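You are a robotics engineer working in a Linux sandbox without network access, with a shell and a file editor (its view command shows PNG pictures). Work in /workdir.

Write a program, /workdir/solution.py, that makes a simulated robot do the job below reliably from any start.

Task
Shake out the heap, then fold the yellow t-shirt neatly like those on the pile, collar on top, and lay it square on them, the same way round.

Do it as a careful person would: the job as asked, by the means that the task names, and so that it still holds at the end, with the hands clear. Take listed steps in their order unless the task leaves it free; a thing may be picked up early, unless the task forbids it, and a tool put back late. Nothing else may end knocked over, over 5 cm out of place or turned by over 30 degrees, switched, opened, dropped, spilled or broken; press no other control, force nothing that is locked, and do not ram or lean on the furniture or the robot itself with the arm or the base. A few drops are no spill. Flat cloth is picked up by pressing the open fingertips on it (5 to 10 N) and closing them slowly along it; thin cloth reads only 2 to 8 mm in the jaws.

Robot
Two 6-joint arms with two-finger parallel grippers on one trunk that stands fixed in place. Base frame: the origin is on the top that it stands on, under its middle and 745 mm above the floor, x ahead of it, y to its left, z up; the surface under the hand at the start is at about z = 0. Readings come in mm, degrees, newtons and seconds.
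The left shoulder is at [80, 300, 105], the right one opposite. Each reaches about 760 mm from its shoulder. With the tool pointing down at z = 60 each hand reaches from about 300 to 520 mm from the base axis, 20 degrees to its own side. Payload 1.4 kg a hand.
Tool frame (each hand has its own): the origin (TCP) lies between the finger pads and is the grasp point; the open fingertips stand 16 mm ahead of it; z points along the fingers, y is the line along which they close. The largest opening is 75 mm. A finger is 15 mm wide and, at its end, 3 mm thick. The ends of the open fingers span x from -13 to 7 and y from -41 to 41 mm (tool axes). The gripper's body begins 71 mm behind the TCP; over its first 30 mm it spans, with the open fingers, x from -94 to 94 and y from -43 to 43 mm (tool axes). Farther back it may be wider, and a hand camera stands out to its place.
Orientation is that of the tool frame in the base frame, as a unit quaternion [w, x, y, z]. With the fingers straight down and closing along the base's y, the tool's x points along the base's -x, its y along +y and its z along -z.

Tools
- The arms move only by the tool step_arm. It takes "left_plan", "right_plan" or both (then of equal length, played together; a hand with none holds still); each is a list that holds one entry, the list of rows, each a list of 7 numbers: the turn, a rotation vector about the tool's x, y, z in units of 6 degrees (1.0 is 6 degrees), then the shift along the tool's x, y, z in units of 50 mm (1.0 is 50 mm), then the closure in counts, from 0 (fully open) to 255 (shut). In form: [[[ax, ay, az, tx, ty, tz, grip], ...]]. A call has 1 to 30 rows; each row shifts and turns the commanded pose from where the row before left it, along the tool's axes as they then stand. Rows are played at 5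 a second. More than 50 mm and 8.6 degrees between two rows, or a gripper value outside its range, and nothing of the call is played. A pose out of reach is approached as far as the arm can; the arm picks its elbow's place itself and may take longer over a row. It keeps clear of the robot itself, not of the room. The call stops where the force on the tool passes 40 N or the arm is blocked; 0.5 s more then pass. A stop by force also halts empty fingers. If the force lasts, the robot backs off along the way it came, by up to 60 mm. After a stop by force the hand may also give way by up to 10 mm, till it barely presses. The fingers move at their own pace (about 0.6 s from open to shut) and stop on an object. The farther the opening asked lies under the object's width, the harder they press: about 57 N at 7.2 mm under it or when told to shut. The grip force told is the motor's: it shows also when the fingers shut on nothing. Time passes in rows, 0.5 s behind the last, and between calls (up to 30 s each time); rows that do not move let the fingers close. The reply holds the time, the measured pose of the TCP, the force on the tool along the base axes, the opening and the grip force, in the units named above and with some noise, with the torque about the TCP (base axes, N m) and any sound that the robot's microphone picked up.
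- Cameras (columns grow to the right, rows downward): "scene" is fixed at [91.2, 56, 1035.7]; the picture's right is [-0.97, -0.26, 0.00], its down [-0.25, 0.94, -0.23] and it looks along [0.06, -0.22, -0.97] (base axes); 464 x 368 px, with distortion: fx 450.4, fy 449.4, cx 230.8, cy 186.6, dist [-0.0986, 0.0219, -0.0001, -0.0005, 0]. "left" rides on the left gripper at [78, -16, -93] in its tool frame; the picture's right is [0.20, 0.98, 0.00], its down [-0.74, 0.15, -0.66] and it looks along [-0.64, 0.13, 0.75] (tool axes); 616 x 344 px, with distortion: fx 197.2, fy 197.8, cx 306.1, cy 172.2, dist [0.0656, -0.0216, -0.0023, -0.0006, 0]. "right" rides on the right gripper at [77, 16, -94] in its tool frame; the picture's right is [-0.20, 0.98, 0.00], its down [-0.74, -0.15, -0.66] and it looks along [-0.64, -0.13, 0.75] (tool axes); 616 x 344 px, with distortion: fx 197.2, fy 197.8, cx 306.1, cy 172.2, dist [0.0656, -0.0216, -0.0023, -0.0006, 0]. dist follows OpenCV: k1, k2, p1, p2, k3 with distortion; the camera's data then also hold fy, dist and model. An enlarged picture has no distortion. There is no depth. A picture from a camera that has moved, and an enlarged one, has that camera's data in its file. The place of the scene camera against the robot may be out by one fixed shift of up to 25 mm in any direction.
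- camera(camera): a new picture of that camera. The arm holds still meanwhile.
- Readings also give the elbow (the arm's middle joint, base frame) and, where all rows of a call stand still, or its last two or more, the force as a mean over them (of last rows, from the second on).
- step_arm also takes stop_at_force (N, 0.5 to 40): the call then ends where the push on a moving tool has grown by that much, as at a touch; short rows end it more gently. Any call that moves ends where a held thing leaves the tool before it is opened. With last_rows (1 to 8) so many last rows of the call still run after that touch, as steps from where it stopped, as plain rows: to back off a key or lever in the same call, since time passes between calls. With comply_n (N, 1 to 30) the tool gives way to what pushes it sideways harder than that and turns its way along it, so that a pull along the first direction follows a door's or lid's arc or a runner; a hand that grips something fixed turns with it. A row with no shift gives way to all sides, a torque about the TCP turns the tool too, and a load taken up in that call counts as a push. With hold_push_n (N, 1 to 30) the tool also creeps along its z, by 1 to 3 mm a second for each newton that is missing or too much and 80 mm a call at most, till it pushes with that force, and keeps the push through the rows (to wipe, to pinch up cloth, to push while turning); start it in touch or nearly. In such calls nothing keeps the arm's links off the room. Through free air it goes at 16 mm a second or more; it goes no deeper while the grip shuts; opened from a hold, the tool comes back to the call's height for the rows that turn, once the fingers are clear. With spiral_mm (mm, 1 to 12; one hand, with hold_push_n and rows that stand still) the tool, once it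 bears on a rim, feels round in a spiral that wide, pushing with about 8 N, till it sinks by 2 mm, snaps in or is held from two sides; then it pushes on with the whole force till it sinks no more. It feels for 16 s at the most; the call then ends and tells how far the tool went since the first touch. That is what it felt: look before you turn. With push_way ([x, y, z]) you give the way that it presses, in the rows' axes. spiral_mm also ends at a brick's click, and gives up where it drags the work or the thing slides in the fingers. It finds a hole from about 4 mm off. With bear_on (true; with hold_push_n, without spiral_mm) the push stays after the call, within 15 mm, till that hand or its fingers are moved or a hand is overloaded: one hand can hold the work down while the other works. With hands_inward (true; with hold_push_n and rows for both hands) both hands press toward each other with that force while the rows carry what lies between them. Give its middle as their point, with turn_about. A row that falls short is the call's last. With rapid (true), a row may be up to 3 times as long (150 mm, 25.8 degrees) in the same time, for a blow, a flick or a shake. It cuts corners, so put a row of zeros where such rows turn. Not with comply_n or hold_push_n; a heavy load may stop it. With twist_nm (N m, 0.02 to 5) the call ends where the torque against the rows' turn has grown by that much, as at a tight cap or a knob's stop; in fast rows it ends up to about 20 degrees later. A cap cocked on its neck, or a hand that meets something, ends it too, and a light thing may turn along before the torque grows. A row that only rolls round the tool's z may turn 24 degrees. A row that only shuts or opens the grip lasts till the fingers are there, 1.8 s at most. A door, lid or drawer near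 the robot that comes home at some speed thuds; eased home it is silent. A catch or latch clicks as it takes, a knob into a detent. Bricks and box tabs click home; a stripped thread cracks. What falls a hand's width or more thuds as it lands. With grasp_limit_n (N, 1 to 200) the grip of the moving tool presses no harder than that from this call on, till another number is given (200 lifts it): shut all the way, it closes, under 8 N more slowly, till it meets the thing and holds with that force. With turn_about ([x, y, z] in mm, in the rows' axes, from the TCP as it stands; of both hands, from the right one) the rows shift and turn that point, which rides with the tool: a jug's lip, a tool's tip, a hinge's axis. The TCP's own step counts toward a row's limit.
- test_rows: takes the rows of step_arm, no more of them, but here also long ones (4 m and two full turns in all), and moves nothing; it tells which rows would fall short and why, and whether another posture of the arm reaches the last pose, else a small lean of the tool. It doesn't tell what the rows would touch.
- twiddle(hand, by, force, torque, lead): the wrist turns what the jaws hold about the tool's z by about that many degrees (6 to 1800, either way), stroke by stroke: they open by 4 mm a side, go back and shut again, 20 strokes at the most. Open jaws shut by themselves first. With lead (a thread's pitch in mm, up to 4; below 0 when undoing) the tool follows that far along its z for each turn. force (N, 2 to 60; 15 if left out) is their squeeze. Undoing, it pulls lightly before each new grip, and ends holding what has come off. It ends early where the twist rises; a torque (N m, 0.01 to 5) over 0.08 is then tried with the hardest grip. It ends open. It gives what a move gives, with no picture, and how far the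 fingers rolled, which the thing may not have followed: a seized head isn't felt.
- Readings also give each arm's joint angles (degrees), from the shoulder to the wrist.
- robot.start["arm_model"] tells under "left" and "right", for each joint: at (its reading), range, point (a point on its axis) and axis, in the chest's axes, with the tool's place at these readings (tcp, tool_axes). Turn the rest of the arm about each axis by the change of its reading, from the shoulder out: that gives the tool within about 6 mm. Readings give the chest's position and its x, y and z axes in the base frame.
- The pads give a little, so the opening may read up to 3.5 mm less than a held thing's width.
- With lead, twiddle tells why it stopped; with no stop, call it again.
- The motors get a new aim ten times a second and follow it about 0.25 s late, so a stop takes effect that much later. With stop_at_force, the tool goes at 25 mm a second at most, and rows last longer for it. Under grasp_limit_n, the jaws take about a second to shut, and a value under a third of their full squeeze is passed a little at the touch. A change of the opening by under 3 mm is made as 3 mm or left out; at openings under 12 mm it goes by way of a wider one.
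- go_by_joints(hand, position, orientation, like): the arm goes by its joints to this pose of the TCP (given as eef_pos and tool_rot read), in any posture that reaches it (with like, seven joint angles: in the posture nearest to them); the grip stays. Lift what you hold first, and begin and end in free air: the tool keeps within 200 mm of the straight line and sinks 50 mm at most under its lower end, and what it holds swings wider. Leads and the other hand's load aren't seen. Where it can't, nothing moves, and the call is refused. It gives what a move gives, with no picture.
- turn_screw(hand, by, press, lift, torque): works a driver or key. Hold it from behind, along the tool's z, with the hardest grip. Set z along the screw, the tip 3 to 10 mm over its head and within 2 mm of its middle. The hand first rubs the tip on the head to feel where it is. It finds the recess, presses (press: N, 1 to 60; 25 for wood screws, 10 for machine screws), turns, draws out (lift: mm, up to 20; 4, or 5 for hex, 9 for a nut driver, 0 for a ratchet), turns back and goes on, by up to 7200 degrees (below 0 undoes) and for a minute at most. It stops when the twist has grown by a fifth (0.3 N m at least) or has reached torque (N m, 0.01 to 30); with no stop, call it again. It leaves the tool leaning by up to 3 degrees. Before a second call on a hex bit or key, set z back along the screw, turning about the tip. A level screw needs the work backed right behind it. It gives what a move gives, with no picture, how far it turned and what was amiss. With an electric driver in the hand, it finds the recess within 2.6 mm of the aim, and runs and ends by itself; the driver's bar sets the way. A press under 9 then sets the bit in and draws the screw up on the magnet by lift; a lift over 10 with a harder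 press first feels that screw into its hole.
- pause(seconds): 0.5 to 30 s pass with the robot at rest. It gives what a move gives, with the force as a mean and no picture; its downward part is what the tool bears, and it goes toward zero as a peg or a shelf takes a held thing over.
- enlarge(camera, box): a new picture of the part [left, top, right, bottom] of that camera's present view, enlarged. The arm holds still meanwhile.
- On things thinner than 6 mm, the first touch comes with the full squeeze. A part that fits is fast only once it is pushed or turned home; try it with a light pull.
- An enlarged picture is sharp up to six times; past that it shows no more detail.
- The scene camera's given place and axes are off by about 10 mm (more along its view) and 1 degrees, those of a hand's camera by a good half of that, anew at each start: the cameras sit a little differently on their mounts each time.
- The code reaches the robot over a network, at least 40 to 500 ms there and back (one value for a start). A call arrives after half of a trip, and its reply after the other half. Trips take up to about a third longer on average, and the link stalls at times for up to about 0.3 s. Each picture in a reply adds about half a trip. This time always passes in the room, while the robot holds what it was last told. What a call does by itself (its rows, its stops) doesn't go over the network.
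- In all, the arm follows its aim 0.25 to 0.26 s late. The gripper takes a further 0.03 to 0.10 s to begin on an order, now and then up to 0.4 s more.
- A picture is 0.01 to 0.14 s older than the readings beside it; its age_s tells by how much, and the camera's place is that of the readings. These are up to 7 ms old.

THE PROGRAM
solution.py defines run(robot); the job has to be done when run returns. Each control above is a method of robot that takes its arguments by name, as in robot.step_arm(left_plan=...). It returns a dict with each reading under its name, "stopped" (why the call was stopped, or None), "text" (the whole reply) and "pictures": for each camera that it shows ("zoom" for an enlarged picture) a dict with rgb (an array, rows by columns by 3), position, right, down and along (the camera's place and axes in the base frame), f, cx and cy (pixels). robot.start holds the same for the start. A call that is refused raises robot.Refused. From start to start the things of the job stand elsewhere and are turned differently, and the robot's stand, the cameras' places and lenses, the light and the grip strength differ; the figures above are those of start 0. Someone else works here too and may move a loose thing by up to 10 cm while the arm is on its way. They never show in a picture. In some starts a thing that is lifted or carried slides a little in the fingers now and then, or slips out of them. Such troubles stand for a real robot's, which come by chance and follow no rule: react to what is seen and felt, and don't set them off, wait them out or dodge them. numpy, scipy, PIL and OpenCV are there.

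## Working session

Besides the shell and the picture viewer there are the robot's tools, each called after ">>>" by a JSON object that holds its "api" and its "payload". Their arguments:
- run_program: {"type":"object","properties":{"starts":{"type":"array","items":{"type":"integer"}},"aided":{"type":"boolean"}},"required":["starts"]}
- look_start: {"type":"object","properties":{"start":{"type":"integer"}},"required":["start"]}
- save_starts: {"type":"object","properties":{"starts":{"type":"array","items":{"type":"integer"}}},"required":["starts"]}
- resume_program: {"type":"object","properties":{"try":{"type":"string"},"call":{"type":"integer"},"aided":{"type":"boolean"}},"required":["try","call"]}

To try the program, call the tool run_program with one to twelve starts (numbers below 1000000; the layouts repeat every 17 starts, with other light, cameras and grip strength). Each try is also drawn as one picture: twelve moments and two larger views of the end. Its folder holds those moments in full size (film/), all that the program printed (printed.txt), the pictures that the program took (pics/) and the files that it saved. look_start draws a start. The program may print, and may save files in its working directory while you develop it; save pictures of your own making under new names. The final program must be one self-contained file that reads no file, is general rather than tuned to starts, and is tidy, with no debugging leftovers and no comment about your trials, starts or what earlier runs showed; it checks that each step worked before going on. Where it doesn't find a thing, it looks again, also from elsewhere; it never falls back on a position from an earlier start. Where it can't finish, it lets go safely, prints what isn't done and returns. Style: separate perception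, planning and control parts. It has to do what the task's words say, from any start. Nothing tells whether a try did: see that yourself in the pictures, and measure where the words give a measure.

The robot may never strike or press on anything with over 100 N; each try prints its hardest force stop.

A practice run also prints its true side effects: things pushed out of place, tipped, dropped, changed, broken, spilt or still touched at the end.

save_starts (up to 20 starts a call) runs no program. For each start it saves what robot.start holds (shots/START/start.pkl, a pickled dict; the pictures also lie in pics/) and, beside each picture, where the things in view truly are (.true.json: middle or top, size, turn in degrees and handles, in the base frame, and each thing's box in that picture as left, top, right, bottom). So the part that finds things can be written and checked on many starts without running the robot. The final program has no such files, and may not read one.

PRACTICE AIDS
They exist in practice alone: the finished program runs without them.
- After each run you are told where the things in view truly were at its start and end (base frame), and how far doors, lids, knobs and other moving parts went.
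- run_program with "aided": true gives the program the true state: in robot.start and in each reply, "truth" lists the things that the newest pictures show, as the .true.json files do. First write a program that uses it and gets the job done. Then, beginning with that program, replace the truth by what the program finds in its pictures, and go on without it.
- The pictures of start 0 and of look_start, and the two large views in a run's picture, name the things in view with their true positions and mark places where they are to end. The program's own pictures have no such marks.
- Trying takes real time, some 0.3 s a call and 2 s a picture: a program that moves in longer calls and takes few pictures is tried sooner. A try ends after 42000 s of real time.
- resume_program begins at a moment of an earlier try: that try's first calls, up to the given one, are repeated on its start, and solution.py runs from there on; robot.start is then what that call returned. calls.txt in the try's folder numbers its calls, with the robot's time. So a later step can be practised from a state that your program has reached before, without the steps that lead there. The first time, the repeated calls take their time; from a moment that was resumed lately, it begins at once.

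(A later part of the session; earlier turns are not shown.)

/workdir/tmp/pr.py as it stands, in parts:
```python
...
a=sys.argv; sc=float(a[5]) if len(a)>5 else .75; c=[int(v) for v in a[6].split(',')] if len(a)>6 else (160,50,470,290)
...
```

```bash
cd /workdir; cat src/h_moves.py src/dev.py tmp/hm.py tmp/e12.py; python tmp/e12.py 12 0 7 | sed 's/  */ /g'
```

```text
from f_station import *
# =============================================================================
# Control: handling the cloth and the pile
# =============================================================================

EMPTY_GAP, ONE_LAYER_GAP = 0.4, 1.0
PILE_PRESS = 20.0


def stiffness(hand, point):
    """How many newtons the fingertips press for each mm that they are aimed below the table."""
    return np.interp(np.linalg.norm(point[:2] - foot(hand)), [170, 260, 350, 450, 560], [4.5, 2.8, 2.4, 1.8, 1.0])


class Handler:
    """Pinches cloth, and hangs, lays and carries it; slides the pile."""

    def __init__(self, station):
        self.station, self.arms, self.cell = station, station.arms, station.cell

    def empty(self, hands, least=EMPTY_GAP):
        return [hand for hand in hands if self.arms.gap(hand) < least]

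    def press(self, poses, force, opening):
        """Sets the open fingertips down at these poses, pressing with about that force."""
        arms, stiff = self.arms, {hand: stiffness(hand, p) for hand, p in poses.items()}
        paths = {hand: np.vstack([arms.now[hand], (arms.now[hand] + p) / 2, p + np.c_[[15, 7, 4 - force / stiff[hand]]] * UP])
                 for hand, p in poses.items()}
        for _ in range(4):
            with contextlib.suppress(Bumped):
                arms.play(paths, opening)
            amiss = {hand: force - arms.force(hand)[2] for hand in poses}
            paths = {hand: arms.now[hand] - np.c_[[0, min(0.8 * lack / stiff[hand], 6)]] * UP
                     for hand, lack in amiss.items() if not -10 < lack < 4}
            if not paths:
                return

    def pinch(self, grips, closed):
        """Closes the fingers along the table; a hand that stays empty tries again, harder and farther in."""
        arms, hands = self.arms, list(grips)
        for force, inward in ((12, 0), (16, 6), (19, 13)):
            opening = {hand: grips[hand].opening + inward for hand in hands}
            landing = {hand: grips[hand].landing(closed[hand]) - np.r_[inward * grips[hand].outward, np.zeros(4)] for hand in hands}
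            if inward:
                arms.play({hand: np.array([arms.now[hand], closed[hand] + 20 * UP, p + 35 * UP]) for hand, p in landing.items()})
                arms.grip(opening)
            self.press(landing, force, opening)
            sweep = np.array([0, 0.4, 0.65, 0.85, 0.97, 0.99, 1.0])[:, None]
            arms.play({hand: arms.now[hand] + sweep * (closed[hand] - grips[hand].landing(closed[hand]) - 0.5 * UP) for hand in hands},
                      {hand: opening[hand] * np.array([0.85, 0.62, 0.4, 0.18, 0, 0]) for hand in hands})
            self.station.robot.note('pinched', {h: tips_of(arms.measured(h)) - np.r_[grips[h].point, 0] for h in hands})  # DEV
            hands = self.empty(hands, ONE_LAYER_GAP)
            if not hands:
                return
        if self.empty(hands):
            raise Missed("the fingers did not catch the cloth")

    def hover(self, poses, opening):
        """Brings the hands over these poses, if they can get there."""
        for rise in (60, 40):
            up = self.cell.rows({**self.arms.now, **poses}, {hand: [p + rise * UP] for hand, p in poses.items()}, (), 80, 20)
            legs = up and self.cell.route(self.arms.now, {hand: up[hand][-1] for hand in poses}, 135)
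            if legs:
                for paths in legs:
                    self.arms.play(paths, opening)
                return True
        return False

    def take(self, ways):
        """Makes the pinch of the first of these ways that the hands can get to, and gives that way."""
        for way in ways:
            grips, closed = way[:2]
            if self.hover({hand: grip.landing(closed[hand]) for hand, grip in grips.items()},
                          {hand: grip.opening for hand, grip in grips.items()}):
                self.station.robot.note('take', closed, {h: p[-1] for h, p in way[2].items()})  # DEV
                self.pinch(grips, closed)
                self.station.robot.probe('pinched', closed)  # DEV
                return way
        raise NoWay("the hands cannot get to the cloth")

    def let_go(self, ways):
        """Opens the fingers so that only the one on the given side moves, which lets the cloth fall that way, and lifts them."""
        arms = self.arms
        slipped = self.empty(ways)
        self.station.robot.probe('held', ways, True)  # DEV
        rise, stroke = {'A': (1, 0), 'B': (6, 28), 'C': (1, 22)}[V['release']]
        for opening in (48, 34, 20, 8):
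            keys = {}
            for hand, way in ways.items():
                closing = tool_axes(arms.now[hand])[:, 1]
                ahead = np.r_[np.sign(closing[:2] @ way) * closing[:2], np.zeros(4)]
                opened = arms.now[hand] + opening / 2 * (ahead + abs(closing[2]) * UP) + rise * UP
                keys[hand] = opened + np.c_[[0, stroke, stroke + 6]] * opening / 48 * ahead + np.c_[[0, 0.5, 45]] * UP
            paths = self.cell.rows({**arms.now, **{hand: way[0] for hand, way in keys.items()}},
                                   {hand: way[1 + (not stroke):] for hand, way in keys.items()}, (), 22.0, 20.0)
            if paths and self.cell.worst_strain(arms.now, {hand: np.array([arms.now[hand], way[0]]) for hand, way in keys.items()}) < 1.3:
                break
        else:
            paths = {hand: way[0] + np.c_[[0, 12, 25]] * UP for hand, way in keys.items()}
        arms.play({hand: np.linspace(arms.now[hand], way[0], 4) for hand, way in keys.items()},
                  {hand: max(opening, 30) * np.array([0.4, 0.75, 1.0]) + arms.gap(hand) for hand in ways})
        self.station.robot.note('opened', opening, slipped)  # DEV
        self.station.robot.probe('opened', ways)  # DEV
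        arms.play(paths)
        self.station.robot.probe('off', ways)  # DEV

    def carry(self, moves, pace=40.0, aim=None):
        """Makes one move, or two at once; `aim`, called where they are highest, tells by how much to shift their end."""
        _, _, paths, courses = self.take(carries(self.cell, self.arms.now, moves, pace))
        if aim:
            top = sum(tips_of(path)[:, 2] for path in paths.values()).argmax() + 1
            self.arms.play({hand: path[:top] for hand, path in paths.items()})
            self.station.robot.probe('top', paths)  # DEV
            shift = np.r_[aim(), np.zeros(4)]
            for share in (1.0, 0.5, 0.0):
                rest = {hand: path[top:] + np.c_[np.minimum(np.linspace(0.3, 2, len(path) - top), 1)] * share * shift
                        for hand, path in paths.items()}
                rest = self.cell.rows(self.arms.now, rest, (), 1.5 * pace, 20)
                if rest:
                    break
            paths = rest or {hand: path[top - 1:] for hand, path in paths.items()}
        self.arms.play(paths)
        self.let_go({hand: unit(course[-1, :2] - course[-2, :2]) for hand, course in courses.items()})

    def stretch(self, hang, widest):
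        """Draws the raised hands apart until the cloth is taut."""
        hang.span = widest
        self.arms.move(sequence(hang.aloft(565, HANG_HEIGHT)), pace=10, stop_at_force=7)
        left, right = (tips_of(self.arms.measured(hand)) for hand in SIDE)
        hang.span = np.linalg.norm(left - right) - 12

    def shake_out(self, pairs, lay):
        """Holds the cloth up by the first pair of grips that can be made, shakes it and lays it out."""
        _, _, paths, hang = self.take(way for grips in pairs for way in lifts(self.cell, self.arms.now, grips, lay.widest))
        self.arms.play(paths)
        if lay.widest:
            self.stretch(hang, lay.widest)
        self.station.robot.note('span', hang.span)  # DEV
        self.arms.play(hang.laying(self.arms.now, lay))
        self.let_go({hand: direction(lay.stroke * side) for hand, side in SIDE.items()})

    def slide(self, hand, path):
        """Presses the open fingers on the pile and takes it along the path, making up for the arm's give."""
        arms = self.arms
        self.station.travel({hand: path[0] + 60 * UP}, 190, {hand: OPEN})
        arms.play({hand: np.linspace(arms.now[hand], path[0], 4)})
        arms.play({hand: np.vstack([np.tile(path[0], (7, 1)), path])}, hold_push_n=PILE_PRESS)
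        for _ in range(2):
            lag = path[-1, :2] - arms.measured(hand)[:2]
            if np.linalg.norm(lag) > 10:
                self.push_by(hand, lag)
        self.push_by(hand, arms.measured(hand)[:2] - arms.now[hand][:2])
        arms.play({hand: arms.now[hand] + np.array([[0], [15], [40], [65]]) * UP})
        self.station.robot.note('crept', arms.read(hand)[0] - arms.aim[hand][0])  # DEV
        arms.settle(hand)
        self.station.robot.note('settled', arms.read(hand)[0] - arms.aim[hand][0])  # DEV

    def push_by(self, hand, shift):
        shares = np.linspace(0, 1, 2 + int(np.linalg.norm(shift) / 15))[:, None]
        self.arms.play({hand: self.arms.now[hand] + shares * np.r_[shift, np.zeros(4)]}, hold_push_n=PILE_PRESS)
import os,time,json,pickle,sys,traceback
import numpy as np
np.set_printoptions(precision=1,suppress=True,linewidth=220)
def start_no():
    import re
    return int(re.search(r'start(\d+)',os.getcwd()).group(1))
class Log:
    """wraps robot: logs every call to log.txt"""
    def __init__(s,robot):
        s._r=robot; s.start=robot.start; s.Refused=robot.Refused; s.t0=time.time(); s.n=0; s.f=open('log.txt','w'); s.truth=robot.start.get('truth'); s.recs=open('recs.pkl','wb')
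    def note(s,*a):
        print('#',*a,file=s.f,flush=True)
    def keep(s,*a):
        with open('keep.pkl','ab') as f: pickle.dump((s.n,)+a,f)
    def show(s,name,rgb,marks=(),lines=()):
        import cv2
        im=np.ascontiguousarray(rgb[120:,420:1380][::-1,::-1,::-1]); cv2.imwrite(f'map_{s.n:03d}_{name}.png',im)
        with open('maps.pkl','ab') as f: pickle.dump((f'map_{s.n:03d}_{name}.png',marks,lines,s.truth),f)
    probing=False
    def probe(s,name,hands,scene=False):
        if not s.probing: return
        import cv2
        for h in hands:
            im=s.camera(camera=h)['pictures'][h]['rgb']; cv2.imwrite(f'probe_{s.stage}_{name}_{h}.jpg',im[...,::-1])
        if scene: s.scene_probe(name)
    def __getattr__(s,name):
        fn=getattr(s._r,name)
        def call(**kw):
            r=fn(**kw); s.n+=1
            o=f"{s.n} {name} real={time.time()-s.t0:.0f} t={r.get('time_s')} "+' '.join(f'{k}={len(v[0]) if k.endswith("plan") else v}' for k,v in kw.items())
            for h in ('left','right'):
                if h+'_plan' in kw and h+'_eef_pos' in r:
                    o+=f" | {h[0]} {np.round(r[h+'_eef_pos'],1).tolist()} F={np.round(r[h+'_contact_force']).astype(int).tolist()} gap={r[h+'_finger_gap']}"
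            if r.get('stopped'): o+=' STOP '+r['stopped'][:90]
            ex=[l for l in r['text'].split('\n') if not l.startswith(('left_','right_','left joints','right joints','hardest','stops so','chest','time_s','taken','stopped')) and 'times' not in l]
            if ex: o+=' TEXT '+'; '.join(ex)
            if r.get('truth') and r.get('pictures'):
                s.truth=r['truth']
                for t in r['truth']:
                    if 'yellow' in t['name']: o+=f" TRUE own={np.array(t['own_corners']).astype(int).tolist()} neck={np.array(t['neck']).astype(int).tolist()} open={t['lies_open']} top={t['top_z']}"
            print(o,file=s.f,flush=True)
            pickle.dump((s.n,name,kw,{k:v for k,v in r.items() if k!='pictures'}),s.recs); s.recs.flush()
            return r
        return call
    def shirt(s):
        return [t for t in s.truth if 'yellow' in t['name']][0]
def guarded(fn):
    def run(robot):
        r=Log(robot)
        try: fn(r)
        except Exception: r.note(traceback.format_exc())
        print(' '*2500)
    return run
def stream(f):
    f=open(f,'rb'); o=[]
    while True:
        try:o.append(pickle.load(f))
        except EOFError: return o
def dry(J):
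    """in a dry run, the looks give a made-up shirt near the expected place"""
    if 'tmp' not in os.getcwd(): return
    sys.path.insert(0,'/workdir/tmp'); import lm,j_job as j
    rng=np.random.default_rng(start_no()); g=lm.side_of(start_no())
    t=[t for t in J.station.robot.start['truth'] if 'pink' in t['name']] or [dict(centre=[55,583],yaw=-104)]; home=j.Frame(np.array(t[0]['centre'][:2]),t[0]['yaw']+90,j.FOLDED_MIDDLE)
    def jog(F,k=1): return j.Frame(F.place([200,0])+rng.normal(0,8*k,2),F.heading+rng.normal(0,2.5*k),[200,0])
    def locate(name,points,guess,*a):
        J.station.park(); J.frame=jog(guess,.2 if a else 1); J.cloth=lm.synth(points if name in ('cuff','half') else j.pattern([k for k in (1,-1) if (points[:,1]*k).max()<120]),J.frame,g>0 and name=='hem'); J.station.robot.note('located',name); return .95
    def look_at_pile(name,c,z,guess): J.station.stand_clear(J.pile_hand); return jog(guess),.9
    J.station.robot.scene_probe=lambda n:0; real=j.match; j.match=lambda c,p,guess,*a:(jog(guess),.9)
    J.locate=locate; J.look_at_pile=look_at_pile
    import f_station; j.pink_patch=f_station.pink_patch=lambda v,z=0:(2e4*(v.position[1]*g>0),home.place(j.FOLDED_MIDDLE)); j.find_pile=lambda *a:(home,.9)
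def things(robot):
    return [(t['name'][7:10],t['centre'][:2],t.get('yaw')) for t in robot.truth or []]
import sys; sys.path.insert(0,'/workdir/tmp'); sys.path.insert(0,'/workdir/src')
from lm import *
from c_reach import *
def samples(d):
    """hand pictures with the reading before them and the maps before/after"""
    R=stream(d+'/recs.pkl'); off=[k for k in stream(d+'/keep.pkl') if k[1]=='state'][0][2]
    P=sorted(f for f in glob.glob(d+'/pics/*.png') if not f.split('/')[-1].startswith('000')); k=0; last=None; out=[]
    for n,name,kw,r in R:
        if 'left_eef_pos' in r: last=r
        if name in ('camera','enlarge'):
            f=P[k]; k+=1
            if kw['camera']!='scene': assert kw['camera'] in f,(f,kw); out.append((n,kw['camera'],f,last))
    return off,out
def tool(r,h): return np.array(r[h+'_eef_pos']),Rotation.from_quat(r[h+'_tool_rot'],scalar_first=True).as_matrix()
def hview(f,r,h,off):
    tcp,axes=tool(r,h); t,a=offset_tool(h,tcp,axes,off[h]); turn=a@axes.T
    return View(picture(f),turn,t-turn@tcp),t,a
def border(v,t,a,gap,cloth,balls,keep_off=0):
    m=cv2.morphologyEx(yellow(cv2.GaussianBlur(v.rgb,(0,0),.8)).astype(np.uint8),cv2.MORPH_CLOSE,disk(1))
    C=[c[:,0] for c in cv2.findContours(m,cv2.RETR_EXTERNAL,cv2.CHAIN_APPROX_NONE)[0] if len(c)>60]
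    if not C: return np.zeros((0,2))
    px=np.vstack(C)[::3].astype(float); tip=v.pixels(t+a@[5,0,16])
    ok=(px>2).all(1)&(px<v.size-3).all(1)&~((px[:,1]>tip[1]-12)&(abs(px[:,0]-tip[0])<(gap/2+10)*1.5+.65*(px[:,1]-tip[1])))
    px=px[ok]; rays=v.rays(px); rays/=np.linalg.norm(rays,axis=1)[:,None]; P=v.on_level(px,2.)
    ok=(rays[:,2]<-.12)&(abs(lookup(cloth.inside,P))<25/np.maximum(-rays[:,2],.4))&lookup(cloth.seen,P)&(np.linalg.norm(P[:,:2]-t[:2],axis=1)>keep_off)&(P[:,0]<530)
    ok&=(np.linalg.norm(np.cross((balls-v.position)[None],rays[:,None]),axis=-1)>BALL_RADII+15).all(1)
    return px[ok]
def dist(cloth,pos,rays,z=2.5):
    P=pos+rays*(z-pos[2])/np.minimum(rays[:,2:],-.02); return ndimage.map_coordinates(cloth.inside,(P[:,:2]-MAP_ORIGIN).T,float,order=1,mode='nearest')
def data(d):
    off,S=samples(d); M=[m[0] for m in stream(d+'/maps.pkl') if m[0][8:-4] in ('cuff','hem','side','sidehang','tuck')]; out=[]; C={}
    half=[int(m[0][4:7]) for m in stream(d+'/maps.pkl') if m[0][8:-4] in ('aim',)]+[999]
    for n,h,f,r in S:
        if n<int(M[0][4:7]) or n>half[0]: continue
        v,t,a=hview(f,r,h,off); gap=r[h+'_finger_gap']; pin=gap<10 and t[2]<30 and r[h+'_contact_force'][2]>6 and not any(o['h']==h and o['pin'] and n-o['n']<9 for o in out)
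        if pin: m=[m for m in M if int(m[4:7])<n][-1]
        elif gap>20 and t[2]>55: m=[m for m in M if int(m[4:7])>n][0]
        else: continue
        if m not in C: C[m]=Cloth(load(d+'/'+m))
        balls=linkage(OTHER[h],joint_angles(OTHER[h],*tool(r,OTHER[h]))[0])[2]
        px=border(v,t,a,gap,C[m],balls,50*pin)
        if len(px)>25: out.append(dict(n=n,h=h,pin=pin,v=v,t=t,a=a,px=px,c=C[m],r=r,m=m,f=f))
    return off,out
from hm import *
for s in sys.argv[1:]:
    off,D=data(f'runs/019_start{s}')
    for o in sorted(D,key=lambda o:o['h']):
        v,t,a=o['v'],o['t'],o['a']; rays=v.rays(o['px']); rays/=np.linalg.norm(rays,axis=1)[:,None]; w=-rays[:,2]/2/np.sqrt(len(rays)/25); tip=t+16*a[:,2]
        def res(x):
            R=Rotation.from_rotvec(x[3:],degrees=True).as_matrix(); e=dist(o['c'],R@(v.position-tip)+tip+x[:3],rays@R.T)*-rays[:,2]/1.5
            return np.r_[np.sign(e)*np.sqrt(4*np.log1p(e*e/4))/np.sqrt(len(e)/30),x[:3]/8,x[3:]/3,(tip[2]+x[2]-2)/1.5*o['pin']]
        r=least_squares(res,np.zeros(6),diff_step=None,x_scale=[3,3,3,1,1,1]); x=r.x; sd=np.sqrt(np.diag(np.linalg.inv(r.jac.T@r.jac)))
        print(s,o['h'][0],o['n'],'P' if o['pin'] else '-',len(rays),pose_from_axes(t,a,0).round().astype(int),'err',x,'sd',sd,'cant',round(x[3:]@a[:,0],1),'c',round(r.cost))
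12 l 76 P 95 [505 116 16 -73 7 -29] err [-0.9 4.2 -0.5 -0.2 -2. -0.7] sd [2.6 3.2 1.4 0.2 0.9 1.4] cant -1.3 c 3
12 l 87 - 96 [166 153 70 -75 -28 5] err [-0.9 5. -3.1 1. -0.8 -2.4] sd [2.2 3. 5.8 2.9 1.4 0.5] cant -1.5 c 8
12 l 101 P 68 [ 181 -149 16 10 -6 0] err [-6.4 4.9 2.2 1.3 3.5 -2.6] sd [1.1 7.7 1.5 0.6 0.4 0.5] cant -2.1 c 13
12 l 112 - 132 [174 13 83 10 3 -37] err [-15.6 4.9 -0.1 2.1 0.2 -3. ] sd [1.6 4.6 1.2 1.5 1.6 0.7] cant -2.2 c 8
12 l 133 - 61 [470 -44 76 -2 28 -1] err [-1.2 8.6 -3.7 0.3 -0.9 -1.6] sd [2.8 2.6 2.8 1.5 1.4 1.1] cant 0.4 c 5
12 l 145 P 88 [ 159 48 22 -104 0 -22] err [-4.6 16.1 -5.7 5.2 -0.5 -7.1] sd [3.1 2.2 1.4 1.1 1. 1.6] cant 3.4 c 12
12 r 77 P 178 [ 500 -205 17 78 3 21] err [-3.5 5.4 1.1 0.9 -1.9 0.6] sd [3.9 2.4 1.4 0.3 0.4 0.8] cant 1.3 c 33
12 r 88 - 88 [ 147 -149 66 75 -25 -2] err [ 3.2 -3.6 -3.6 -0.9 -0.3 0.1] sd [1.2 2.7 5. 2.9 1.6 0.6] cant 0.5 c 6
12 r 111 - 68 [476 63 77 8 28 4] err [ 4.3 0.5 -10.8 -1.4 1. -1.1] sd [1.2 2.8 0.8 0.7 0.8 0.7] cant 1.6 c 4
12 r 124 P 163 [201 147 22 141 -30 24] err [-2. -5.1 -7.4 0.2 1.2 -0.1] sd [3.7 4. 1.1 0.9 1. 2.6] cant -0.4 c 2
12 r 134 - 129 [155 12 81 141 -2 28] err [ -1.8 -5.2 -16.2 -3.4 0.4 1.6] sd [2.3 1.8 3. 1.9 0.8 1.1] cant -3.4 c 7
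12 r 146 P 76 [178 -82 24 111 -8 38] err [-7.4 -0.9 -9.2 -0.2 -0.3 0.5] sd [3.5 4.2 1.2 2.6 1.2 2.7] cant -0.2 c 3
0 l 67 P 129 [509 116 16 -74 7 -29] err [ -3.8 -11.8 0.6 -1.2 -4.2 1. ] sd [2.7 2.7 1.4 0.3 0.6 1.1] cant -3.8 c 9
0 l 78 - 104 [176 154 69 -76 -11 -28] err [ 0.8 0.2 -2.7 -0.9 -1.3 0.6] sd [0.9 3.1 2.8 2.2 0.7 0.7] cant -1.1 c 2
0 l 92 P 60 [ 189 -144 21 8 -5 0] err [ 1.3 4. -3. 0.8 0.8 -0.5] sd [1.2 7.2 1.5 0.6 0.4 0.9] cant -1.0 c 8
0 l 103 - 176 [200 -11 74 -11 -4 1] err [ 0.2 1.1 -0.9 0.5 0. 0.1] sd [0.7 1.8 1.3 0.8 0.7 0.3] cant -0.5 c 6
0 l 115 P 39 [493 160 17 -4 21 -4] err [12.4 -8.4 -0. -5.1 8.5 6.1] sd [6.6 7.1 1.5 1.2 2.7 2. ] cant 3.0 c 42
0 l 125 - 53 [472 -33 77 -4 28 -3] err [-1.6 1.3 -5.8 -0.6 2.3 -2. ] sd [1.9 3.4 1.8 1.8 1.3 1.2] cant 1.7 c 3
0 r 68 P 162 [ 506 -199 17 77 4 20] err [-3.8 4.6 0.9 -0. -1.9 1.2] sd [2.5 2.4 1.4 0.2 0.4 0.7] cant 1.3 c 13
0 r 79 - 91 [ 159 -147 68 75 -9 -11] err [-5.5 1.2 -1.3 -0.7 -0. -1.4] sd [2.6 2.6 6. 2.8 1. 0.3] cant -0.1 c 5
0 r 102 - 63 [493 -26 84 -12 17 15] err [-0.2 4.1 -4.7 1.6 -0.5 -1.2] sd [4.3 3.6 5. 2.4 2.2 1.4] cant -1.4 c 3
0 r 116 P 151 [225 146 22 138 -22 20] err [-5.7 -5.1 -6.1 -0.6 2.1 -1.5] sd [2.3 2.3 1. 1.1 1.3 2.3] cant -0.9 c 3
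0 r 126 - 113 [187 25 81 138 5 23] err [ -6.8 -5.9 -15.1 -4. 0.3 0.4] sd [1.9 2.2 2.7 2.2 0.9 0.9] cant -3.3 c 5
7 l 57 P 150 [495 199 15 -76 2 -12] err [-9.2 0.6 3.1 0.4 -1.2 0.8] sd [1.8 1.9 1.4 0.3 0.5 0.6] cant -1.4 c 16
7 l 68 - 83 [146 146 72 -71 -21 11] err [ 3.3 0.5 -1.8 2.6 -0.2 1.1] sd [2.9 1.9 6.3 1.7 1. 0.3] cant -0.6 c 4
7 l 79 P 96 [173 86 21 -84 3 -3] err [ 1.8 9.3 -3. -0.7 1.1 1.3] sd [2.3 1. 1.4 2.8 1.1 0.4] cant 1.1 c 16
7 l 90 - 141 [ 217 221 69 -119 0 0] err [ 4.5 11.4 -0.1 -1.2 2.7 -1.3] sd [2. 2.9 4. 0.6 0.9 0.6] cant 1.8 c 9
7 l 103 P 141 [441 140 15 -92 -1 -4] err [-0.3 0. 2.5 2. -1.7 -0.8] sd [1.2 0.7 1.4 0.8 0.6 0.4] cant -1.5 c 3
7 l 114 - 145 [359 144 83 -83 -15 -22] err [-3.3 2.3 -4.2 2.6 -0.6 -0.5] sd [2.2 1.4 1.8 0.7 1.2 0.6] cant -0.8 c 56
7 r 58 P 167 [ 494 -115 17 85 1 30] err [-11. 10.6 -0.1 0.8 -0. 1.2] sd [2.3 2.4 1.3 0.2 0.3 0.9] cant -0.7 c 20
7 r 69 - 117 [ 166 -156 71 89 -8 20] err [-15.5 -5.2 -2.4 3.5 4.3 1.5] sd [1.2 2.4 2.8 0.8 1.1 1. ] cant -4.7 c 13
7 r 80 P 47 [549 70 21 23 36 16] err [22.4 41.2 -2.9 -7.2 10.6 6.2] sd [2.3 4.9 1.4 1.7 2.1 2.1] cant -1.9 c 45
7 r 91 - 74 [ 216 -202 74 -51 14 1] err [-16.6 -5.8 0.6 -2.3 -2.2 1.3] sd [1.3 1.4 3.2 0.8 0.8 0.3] cant -0.5 c 11
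7 r 113 - 98 [262 -65 85 78 17 -16] err [-21.8 -0. 5.3 -3.4 1.1 0.2] sd [1. 1.7 3.5 0.8 1.2 0.4] cant -0.2 c 11
```

```bash
cd /workdir; cat tmp/lm.py tmp/pr.py tmp/maps.py; ls runs/019_start12 | head -80; python - <<'E'
import cv2,numpy as np,glob
ims=[]
for s in (0,1,2,3,4,5,6,7,8,10,12,16):
    ims.append(cv2.resize(cv2.imread(f'runs/019_start{s}/probe_1_pinched_right.jpg'),None,fx=.8,fy=.8))
cv2.imwrite('tmp/a.png',np.vstack([np.hstack(ims[i:i+3]) for i in range(0,12,3)]))
E
```

```text
import sys,glob,time; sys.path.insert(0,'/workdir/src')
from g_shirt import *
from dev import stream
class T: pass
def load(f):
    t=T(); t.rgb=np.zeros(MAP_SHAPE+(3,),np.uint8); t.rgb[120:,420:1380]=cv2.imread(f)[::-1,::-1,::-1]; t.seen=ndimage.binary_closing(t.rgb.max(-1)>0,iterations=2); return t
def each(pat,names=None):
    for d in sorted(glob.glob('/workdir/runs/'+pat),key=lambda r:(r.split('_')[0],int(r.split('start')[-1].split('_')[0]))):
        try: M=stream(d+'/maps.pkl')
        except FileNotFoundError: continue
        for f,marks,lines,truth in M:
            if names and f[8:-4] not in names: continue
            y=[t for t in truth or [] if 'yellow' in t['name']]
            yield d.split('/')[-1]+' '+f[4:-4],load(d+'/'+f),y[0] if y else None
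class Sheet:
    def __init__(s,sc=.5,box=(60,640,-380,380)): s.ims=[]; s.sc=sc; s.box=box
    def add(s,rgb,text='',pts=(),pts2=(),box=None):
        x0,x1,y0,y1=[int(v) for v in (box if box is not None else s.box)]; P=400
        im=np.pad(rgb,((P,P),(P,P),(0,0)))[x0+140+P:x1+140+P,y0+900+P:y1+900+P][::-1,::-1,::-1]
        im=cv2.resize(np.ascontiguousarray(im),None,fx=s.sc,fy=s.sc,interpolation=cv2.INTER_AREA if s.sc<1 else cv2.INTER_CUBIC)
        for q,c,r in ((pts,(0,0,255),1),(pts2,(255,0,0),3)):
            for p in q: cv2.circle(im,(int((y1-p[1]-.5)*s.sc),int((x1-p[0]-.5)*s.sc)),r,c,-1)
        for k,t in enumerate(text.split('\n')): cv2.putText(im,t,(3,14+14*k),0,.45,(0,0,200),1)
        s.ims.append(im)
    def save(s,cols=4,name='a'):
        h=max(i.shape[0] for i in s.ims); w=max(i.shape[1] for i in s.ims); ims=[np.pad(i,((0,h-i.shape[0]),(0,w-i.shape[1]),(0,0))) for i in s.ims]
        while len(ims)%cols: ims.append(ims[0]*0)
        cv2.imwrite(f'/workdir/tmp/{name}.png',np.vstack([np.hstack(ims[i:i+cols]) for i in range(0,len(ims),cols)]))
import json,pickle
def picture(f):
    p={k:(np.array(v) if isinstance(v,list) else v) for k,v in json.load(open(f[:-4]+'.json')).items()}; p['rgb']=cv2.imread(f)[...,::-1]; return p
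def side_of(s): return 1 if s%17 in (3,4,6,7,9,10,14,16) else -1
def synth(points,F,flower=False):
    t=T(); t.rgb=np.full(MAP_SHAPE+(3,),150,np.uint8); t.seen=np.ones(MAP_SHAPE,bool)
    cv2.fillPoly(t.rgb,[(F.place(points)-MAP_ORIGIN)[:,::-1].round().astype(np.int32)],(240,200,50))
    if flower: cv2.circle(t.rgb,tuple(int(v) for v in (F.place(FLOWER)-MAP_ORIGIN)[::-1]),35,(90,110,230),-1)
    return Cloth(t)
np.set_printoptions(precision=1,suppress=True,linewidth=200)
def explain(C,now,paths,every=2):
    from c_reach import joint_angles,tool_axes,linkage,BALL_RADII,JOINT_LIMITS
    n=len(next(iter(paths.values())))
    for k in range(0,n,every):
        o=''; B={}; bad=False
        for h in SIDE:
            p=paths[h][k] if h in paths else now[h]; a,room=joint_angles(h,p[:3],tool_axes(p)); B[h]=linkage(h,a)[2]; d=np.degrees(a); m=np.minimum(d-JOINT_LIMITS[0],JOINT_LIMITS[1]-d)
            cl=C.clearance(h,B[h]); bad|=min(m.min(),room,cl)<0
            o+=f" {p.round().astype(int).tolist()} j{m.argmin()+1}:{m.min():.0f} rm{room:.0f} cl{cl:.0f} |"
        G=np.linalg.norm(B['left'][:,None]-B['right'],axis=-1)-BALL_RADII[:,None]-BALL_RADII
        if bad or G.min()<20 or k==0 or k>=n-every: print(k,o,round(G.min()),[int(v) for v in np.unravel_index(G.argmin(),G.shape)])
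# pr.py RUN starts stages names [scale] [crop]
import sys,glob,cv2,numpy as np,os
a=sys.argv; sc=float(a[5]) if len(a)>5 else .75; c=[int(v) for v in a[6].split(',')] if len(a)>6 else (160,50,470,290)
rows=[]
for s in a[2].split(','):
    for st in a[3].split(','):
        row=[]
        for h in ('left','right'):
            for n in a[4].split(','):
                f=f'/workdir/runs/{a[1]}_start{s}/probe_{st}_{n}_{h}.jpg'
                im=cv2.imread(f) if os.path.exists(f) else np.zeros((344,616,3),np.uint8)
                im=cv2.resize(im,(616,344))[c[1]:c[3],c[0]:c[2]]; im=cv2.resize(im,None,fx=sc,fy=sc,interpolation=cv2.INTER_AREA if sc<1 else cv2.INTER_CUBIC)
                cv2.putText(im,f'{s} {st} {n} {h[0]}',(3,13),0,.45,(0,0,255),1); row.append(im)
        rows.append(np.hstack(row))
cv2.imwrite('/workdir/tmp/a.png',np.vstack(rows))
# maps.py RUNGLOB [namepattern] [cols] [scale] [x0 x1 y0 y1]
import sys,glob,fnmatch; sys.path.insert(0,'/workdir/src')
from b_sight import *
from dev import stream
a=sys.argv; pats=(a[2] if len(a)>2 else '*').split(','); cols=int(a[3]) if len(a)>3 else 4; sc=float(a[4]) if len(a)>4 else .5
x0,x1,y0,y1=map(int,a[5:9]) if len(a)>5 else (60,640,-380,380)
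ds=[]
for g in a[1].split(','): ds+=sorted(glob.glob('/workdir/tmp/'+g if g[0] in 'fs' else f'/workdir/runs/{g}' + ('' if 'start' in g else '_*')),key=lambda r:int(r.split('start')[-1].split('_')[0]))
def px(p): return (int((y1-p[1])*sc),int((x1-p[0])*sc))
ims=[]
for d in ds:
    try: M=stream(d+'/maps.pkl')
    except FileNotFoundError: continue
    if pats==['last']: M=M[-1:]
    for f,marks,lines,truth in M:
        if pats!=['last'] and not any(fnmatch.fnmatch(f,f'*{p}*') for p in pats): continue
        im=cv2.imread(d+'/'+f); X=700; Y=480
        im=cv2.resize(im[X-x1:X-x0,Y-y1:Y-y0],None,fx=sc,fy=sc,interpolation=cv2.INTER_AREA if sc<1 else cv2.INTER_CUBIC)
        for l in lines[1:]: cv2.polylines(im,[np.array([px(p) for p in l])],True,(255,0,255),1)
        for p in marks: cv2.circle(im,px(p),2,(0,0,255),-1)
        tx=d.split('start')[-1]+' '+f[4:-4]
        for t in truth or []:
            if 'yellow' in t['name']:
                tx+=f" {t['lies_open']}"
                for p,n in zip(t['own_corners']+[t['neck']],'hiBAN'): u=px(p); cv2.putText(im,n,(u[0]-4,u[1]+4),0,.4,(200,0,0),1)
        cv2.putText(im,tx,(3,14),0,.5,(0,0,255),1); ims.append(im)
while len(ims)%cols: ims.append(ims[0]*0)
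cv2.imwrite('/workdir/tmp/a.png',np.vstack([np.hstack(ims[i:i+cols]) for i in range(0,len(ims),cols)]))
calls.txt
film
film.png
keep.pkl
log.txt
map_071_cuff.png
map_082_p1.png
map_094_hem.png
map_106_p2.png
map_118_side.png
map_128_p3.png
map_140_side.png
map_154_aim.png
map_158_p4.png
map_168_half.png
map_179_pile.png
map_189_p5.png
map_199_laid.png
maps.pkl
pics
printed.txt
probe_1_held_left.jpg
probe_1_held_right.jpg
probe_1_off_left.jpg
probe_1_off_right.jpg
probe_1_opened_left.jpg
probe_1_opened_right.jpg
probe_1_pinched_left.jpg
probe_1_pinched_right.jpg
probe_2_held_left.jpg
probe_2_held_right.jpg
probe_2_off_left.jpg
probe_2_off_right.jpg
probe_2_opened_left.jpg
probe_2_opened_right.jpg
probe_2_pinched_left.jpg
probe_2_pinched_right.jpg
probe_3_held_left.jpg
probe_3_held_right.jpg
probe_3_off_left.jpg
probe_3_off_right.jpg
probe_3_opened_left.jpg
probe_3_opened_right.jpg
probe_3_pinched_left.jpg
probe_3_pinched_right.jpg
probe_4_held_left.jpg
probe_4_held_right.jpg
probe_4_off_left.jpg
probe_4_off_right.jpg
probe_4_opened_left.jpg
probe_4_opened_right.jpg
probe_4_pinched_left.jpg
probe_4_pinched_right.jpg
probe_4_top_left.jpg
probe_4_top_right.jpg
probe_5_held_left.jpg
probe_5_held_right.jpg
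probe_5_off_left.jpg
probe_5_off_right.jpg
probe_5_opened_left.jpg
probe_5_opened_right.jpg
probe_5_pinched_left.jpg
probe_5_pinched_right.jpg
recs.pkl
solution.py[ WARN:0@0.054] global loadsave.cpp:275 findDecoder imread_('runs/019_start8/probe_1_pinched_right.jpg'): can't open/read file: check file path/integrity
Traceback (most recent call last):
  File "<stdin>", line 4, in <module>
cv2.error: OpenCV(4.12.0) /io/opencv/modules/imgproc/src/resize.cpp:4208: error: (-215:Assertion failed) !ssize.empty() in function 'resize'
```

View /workdir/tmp/a.png

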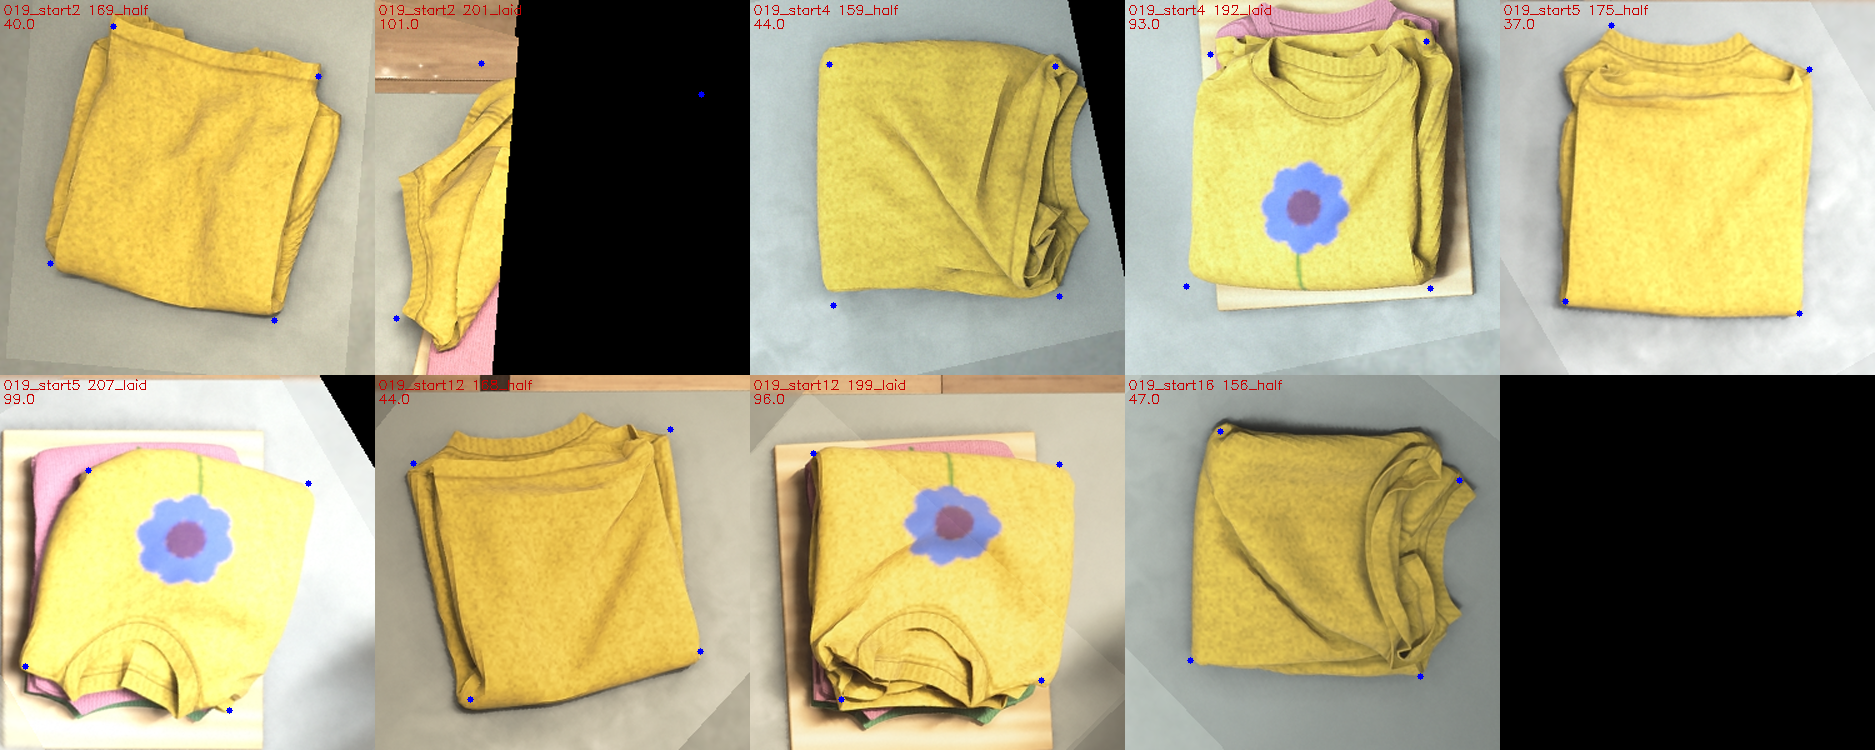

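```bash
cd /workdir; python - <<'E'
import cv2,numpy as np,glob
ims=[]
for s in (0,1,2,3,4,5,6,7,10,12,16,16):
    ims.append(cv2.resize(cv2.imread(f'runs/019_start{s}/probe_1_off_right.jpg'),(493,275)))
cv2.imwrite('tmp/a.png',np.vstack([np.hstack(ims[i:i+3]) for i in range(0,12,3)]))
E
```

```text
(no output)
```

View /workdir/tmp/a.png

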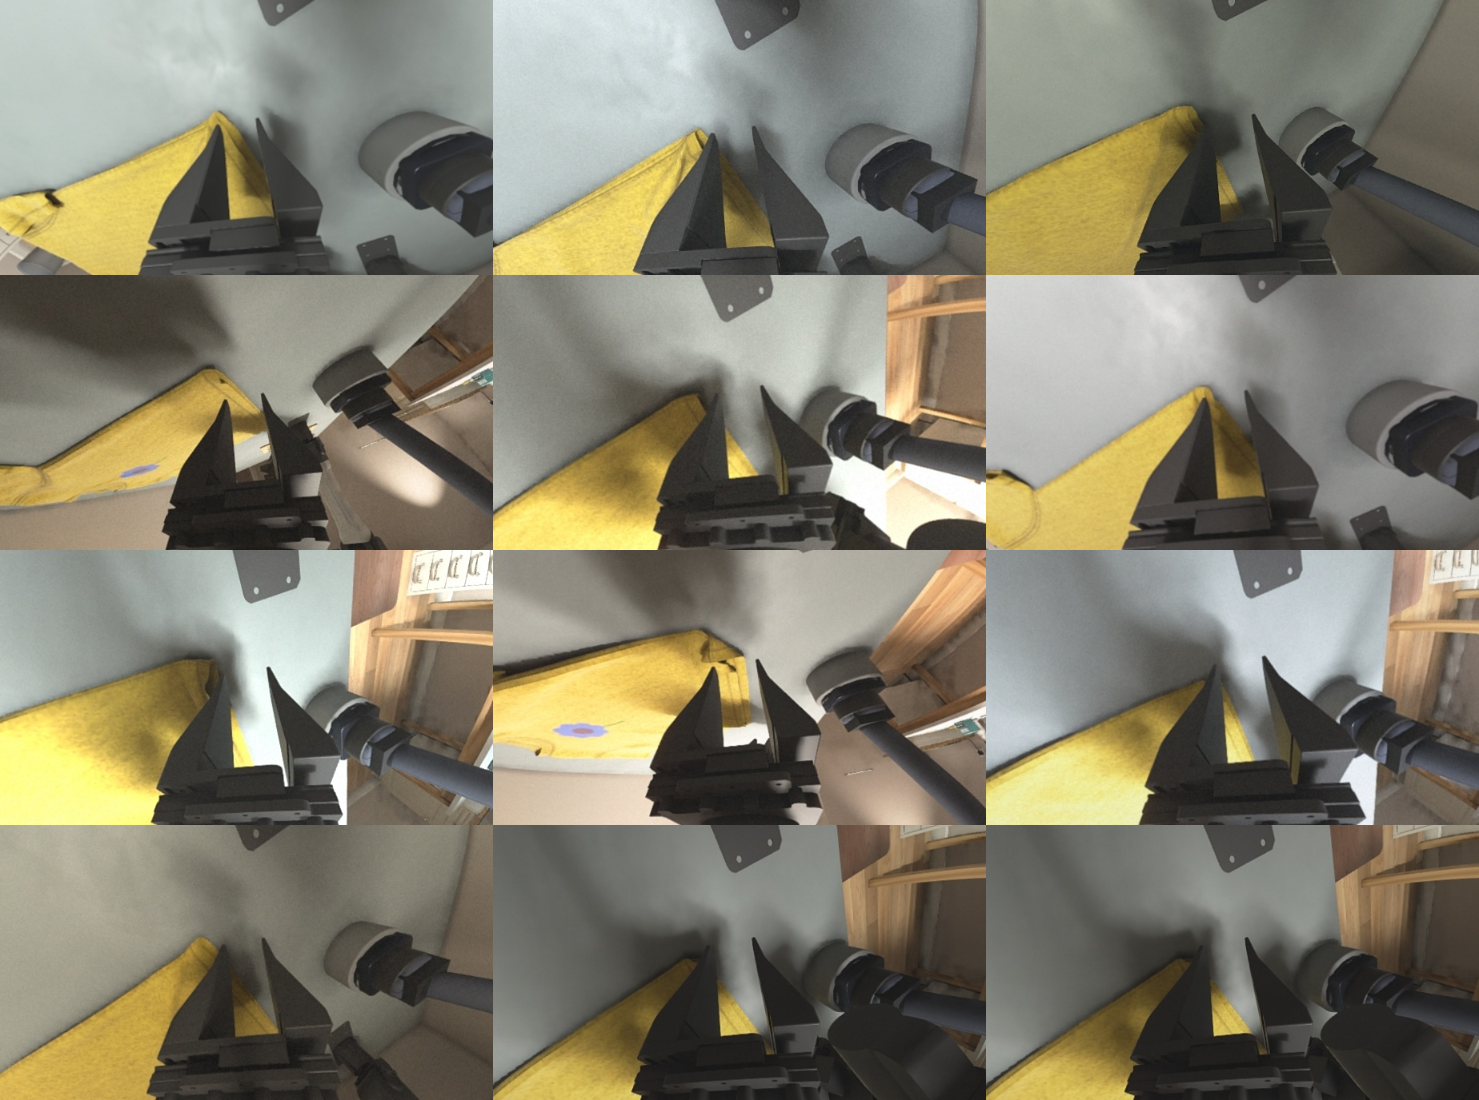

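```bash
cd /workdir; python tmp/pr.py 019 12,4,5,3 5 pinched,held,opened,off 0.78; grep -n "take\|pinched\|opened" runs/019_start12/log.txt | tail -4 | cut -c1-400;  grep -n "take\|pinched\|opened" runs/019_start4/log.txt | tail -4 | cut -c1-400
```

```text
185:# opened 48 []
214:# take {'left': array([463.3,  94.7,  16.7, -68.9,  -0.6, -21.7]), 'right': array([487.4, -75.6,  16.7,  57.1,   3.8,  21.4])} {'left': array([ 301.3, -212.2,   87.2,  -77.4,   27.4,  -30.7]), 'right': array([ 314.5, -386.9,   88.9,   39.6,   15.4,   12.8])}
217:# pinched {'left': array([2.8, 0.4, 3.6]), 'right': array([4.1, 1.2, 5.6])}
226:# opened 48 []
178:# opened 48 []
209:# take {'left': array([ 236.1, -150.5,   16.5,  -38.1,   27.2,  -10.6]), 'right': array([ 391.7, -174.7,   16. ,   33.9,   25.2,   27.1])} {'right': array([450.6,  92.5,  85.8, -42.8,   9.8,  40. ]), 'left': array([ 444. ,  266.1,   88. , -114.8,   11.3,  -18.5])}
212:# pinched {'right': array([1.9, 5.9, 8.4]), 'left': array([  6.7, -11.2,  11.5])}
221:# opened 48 []
```

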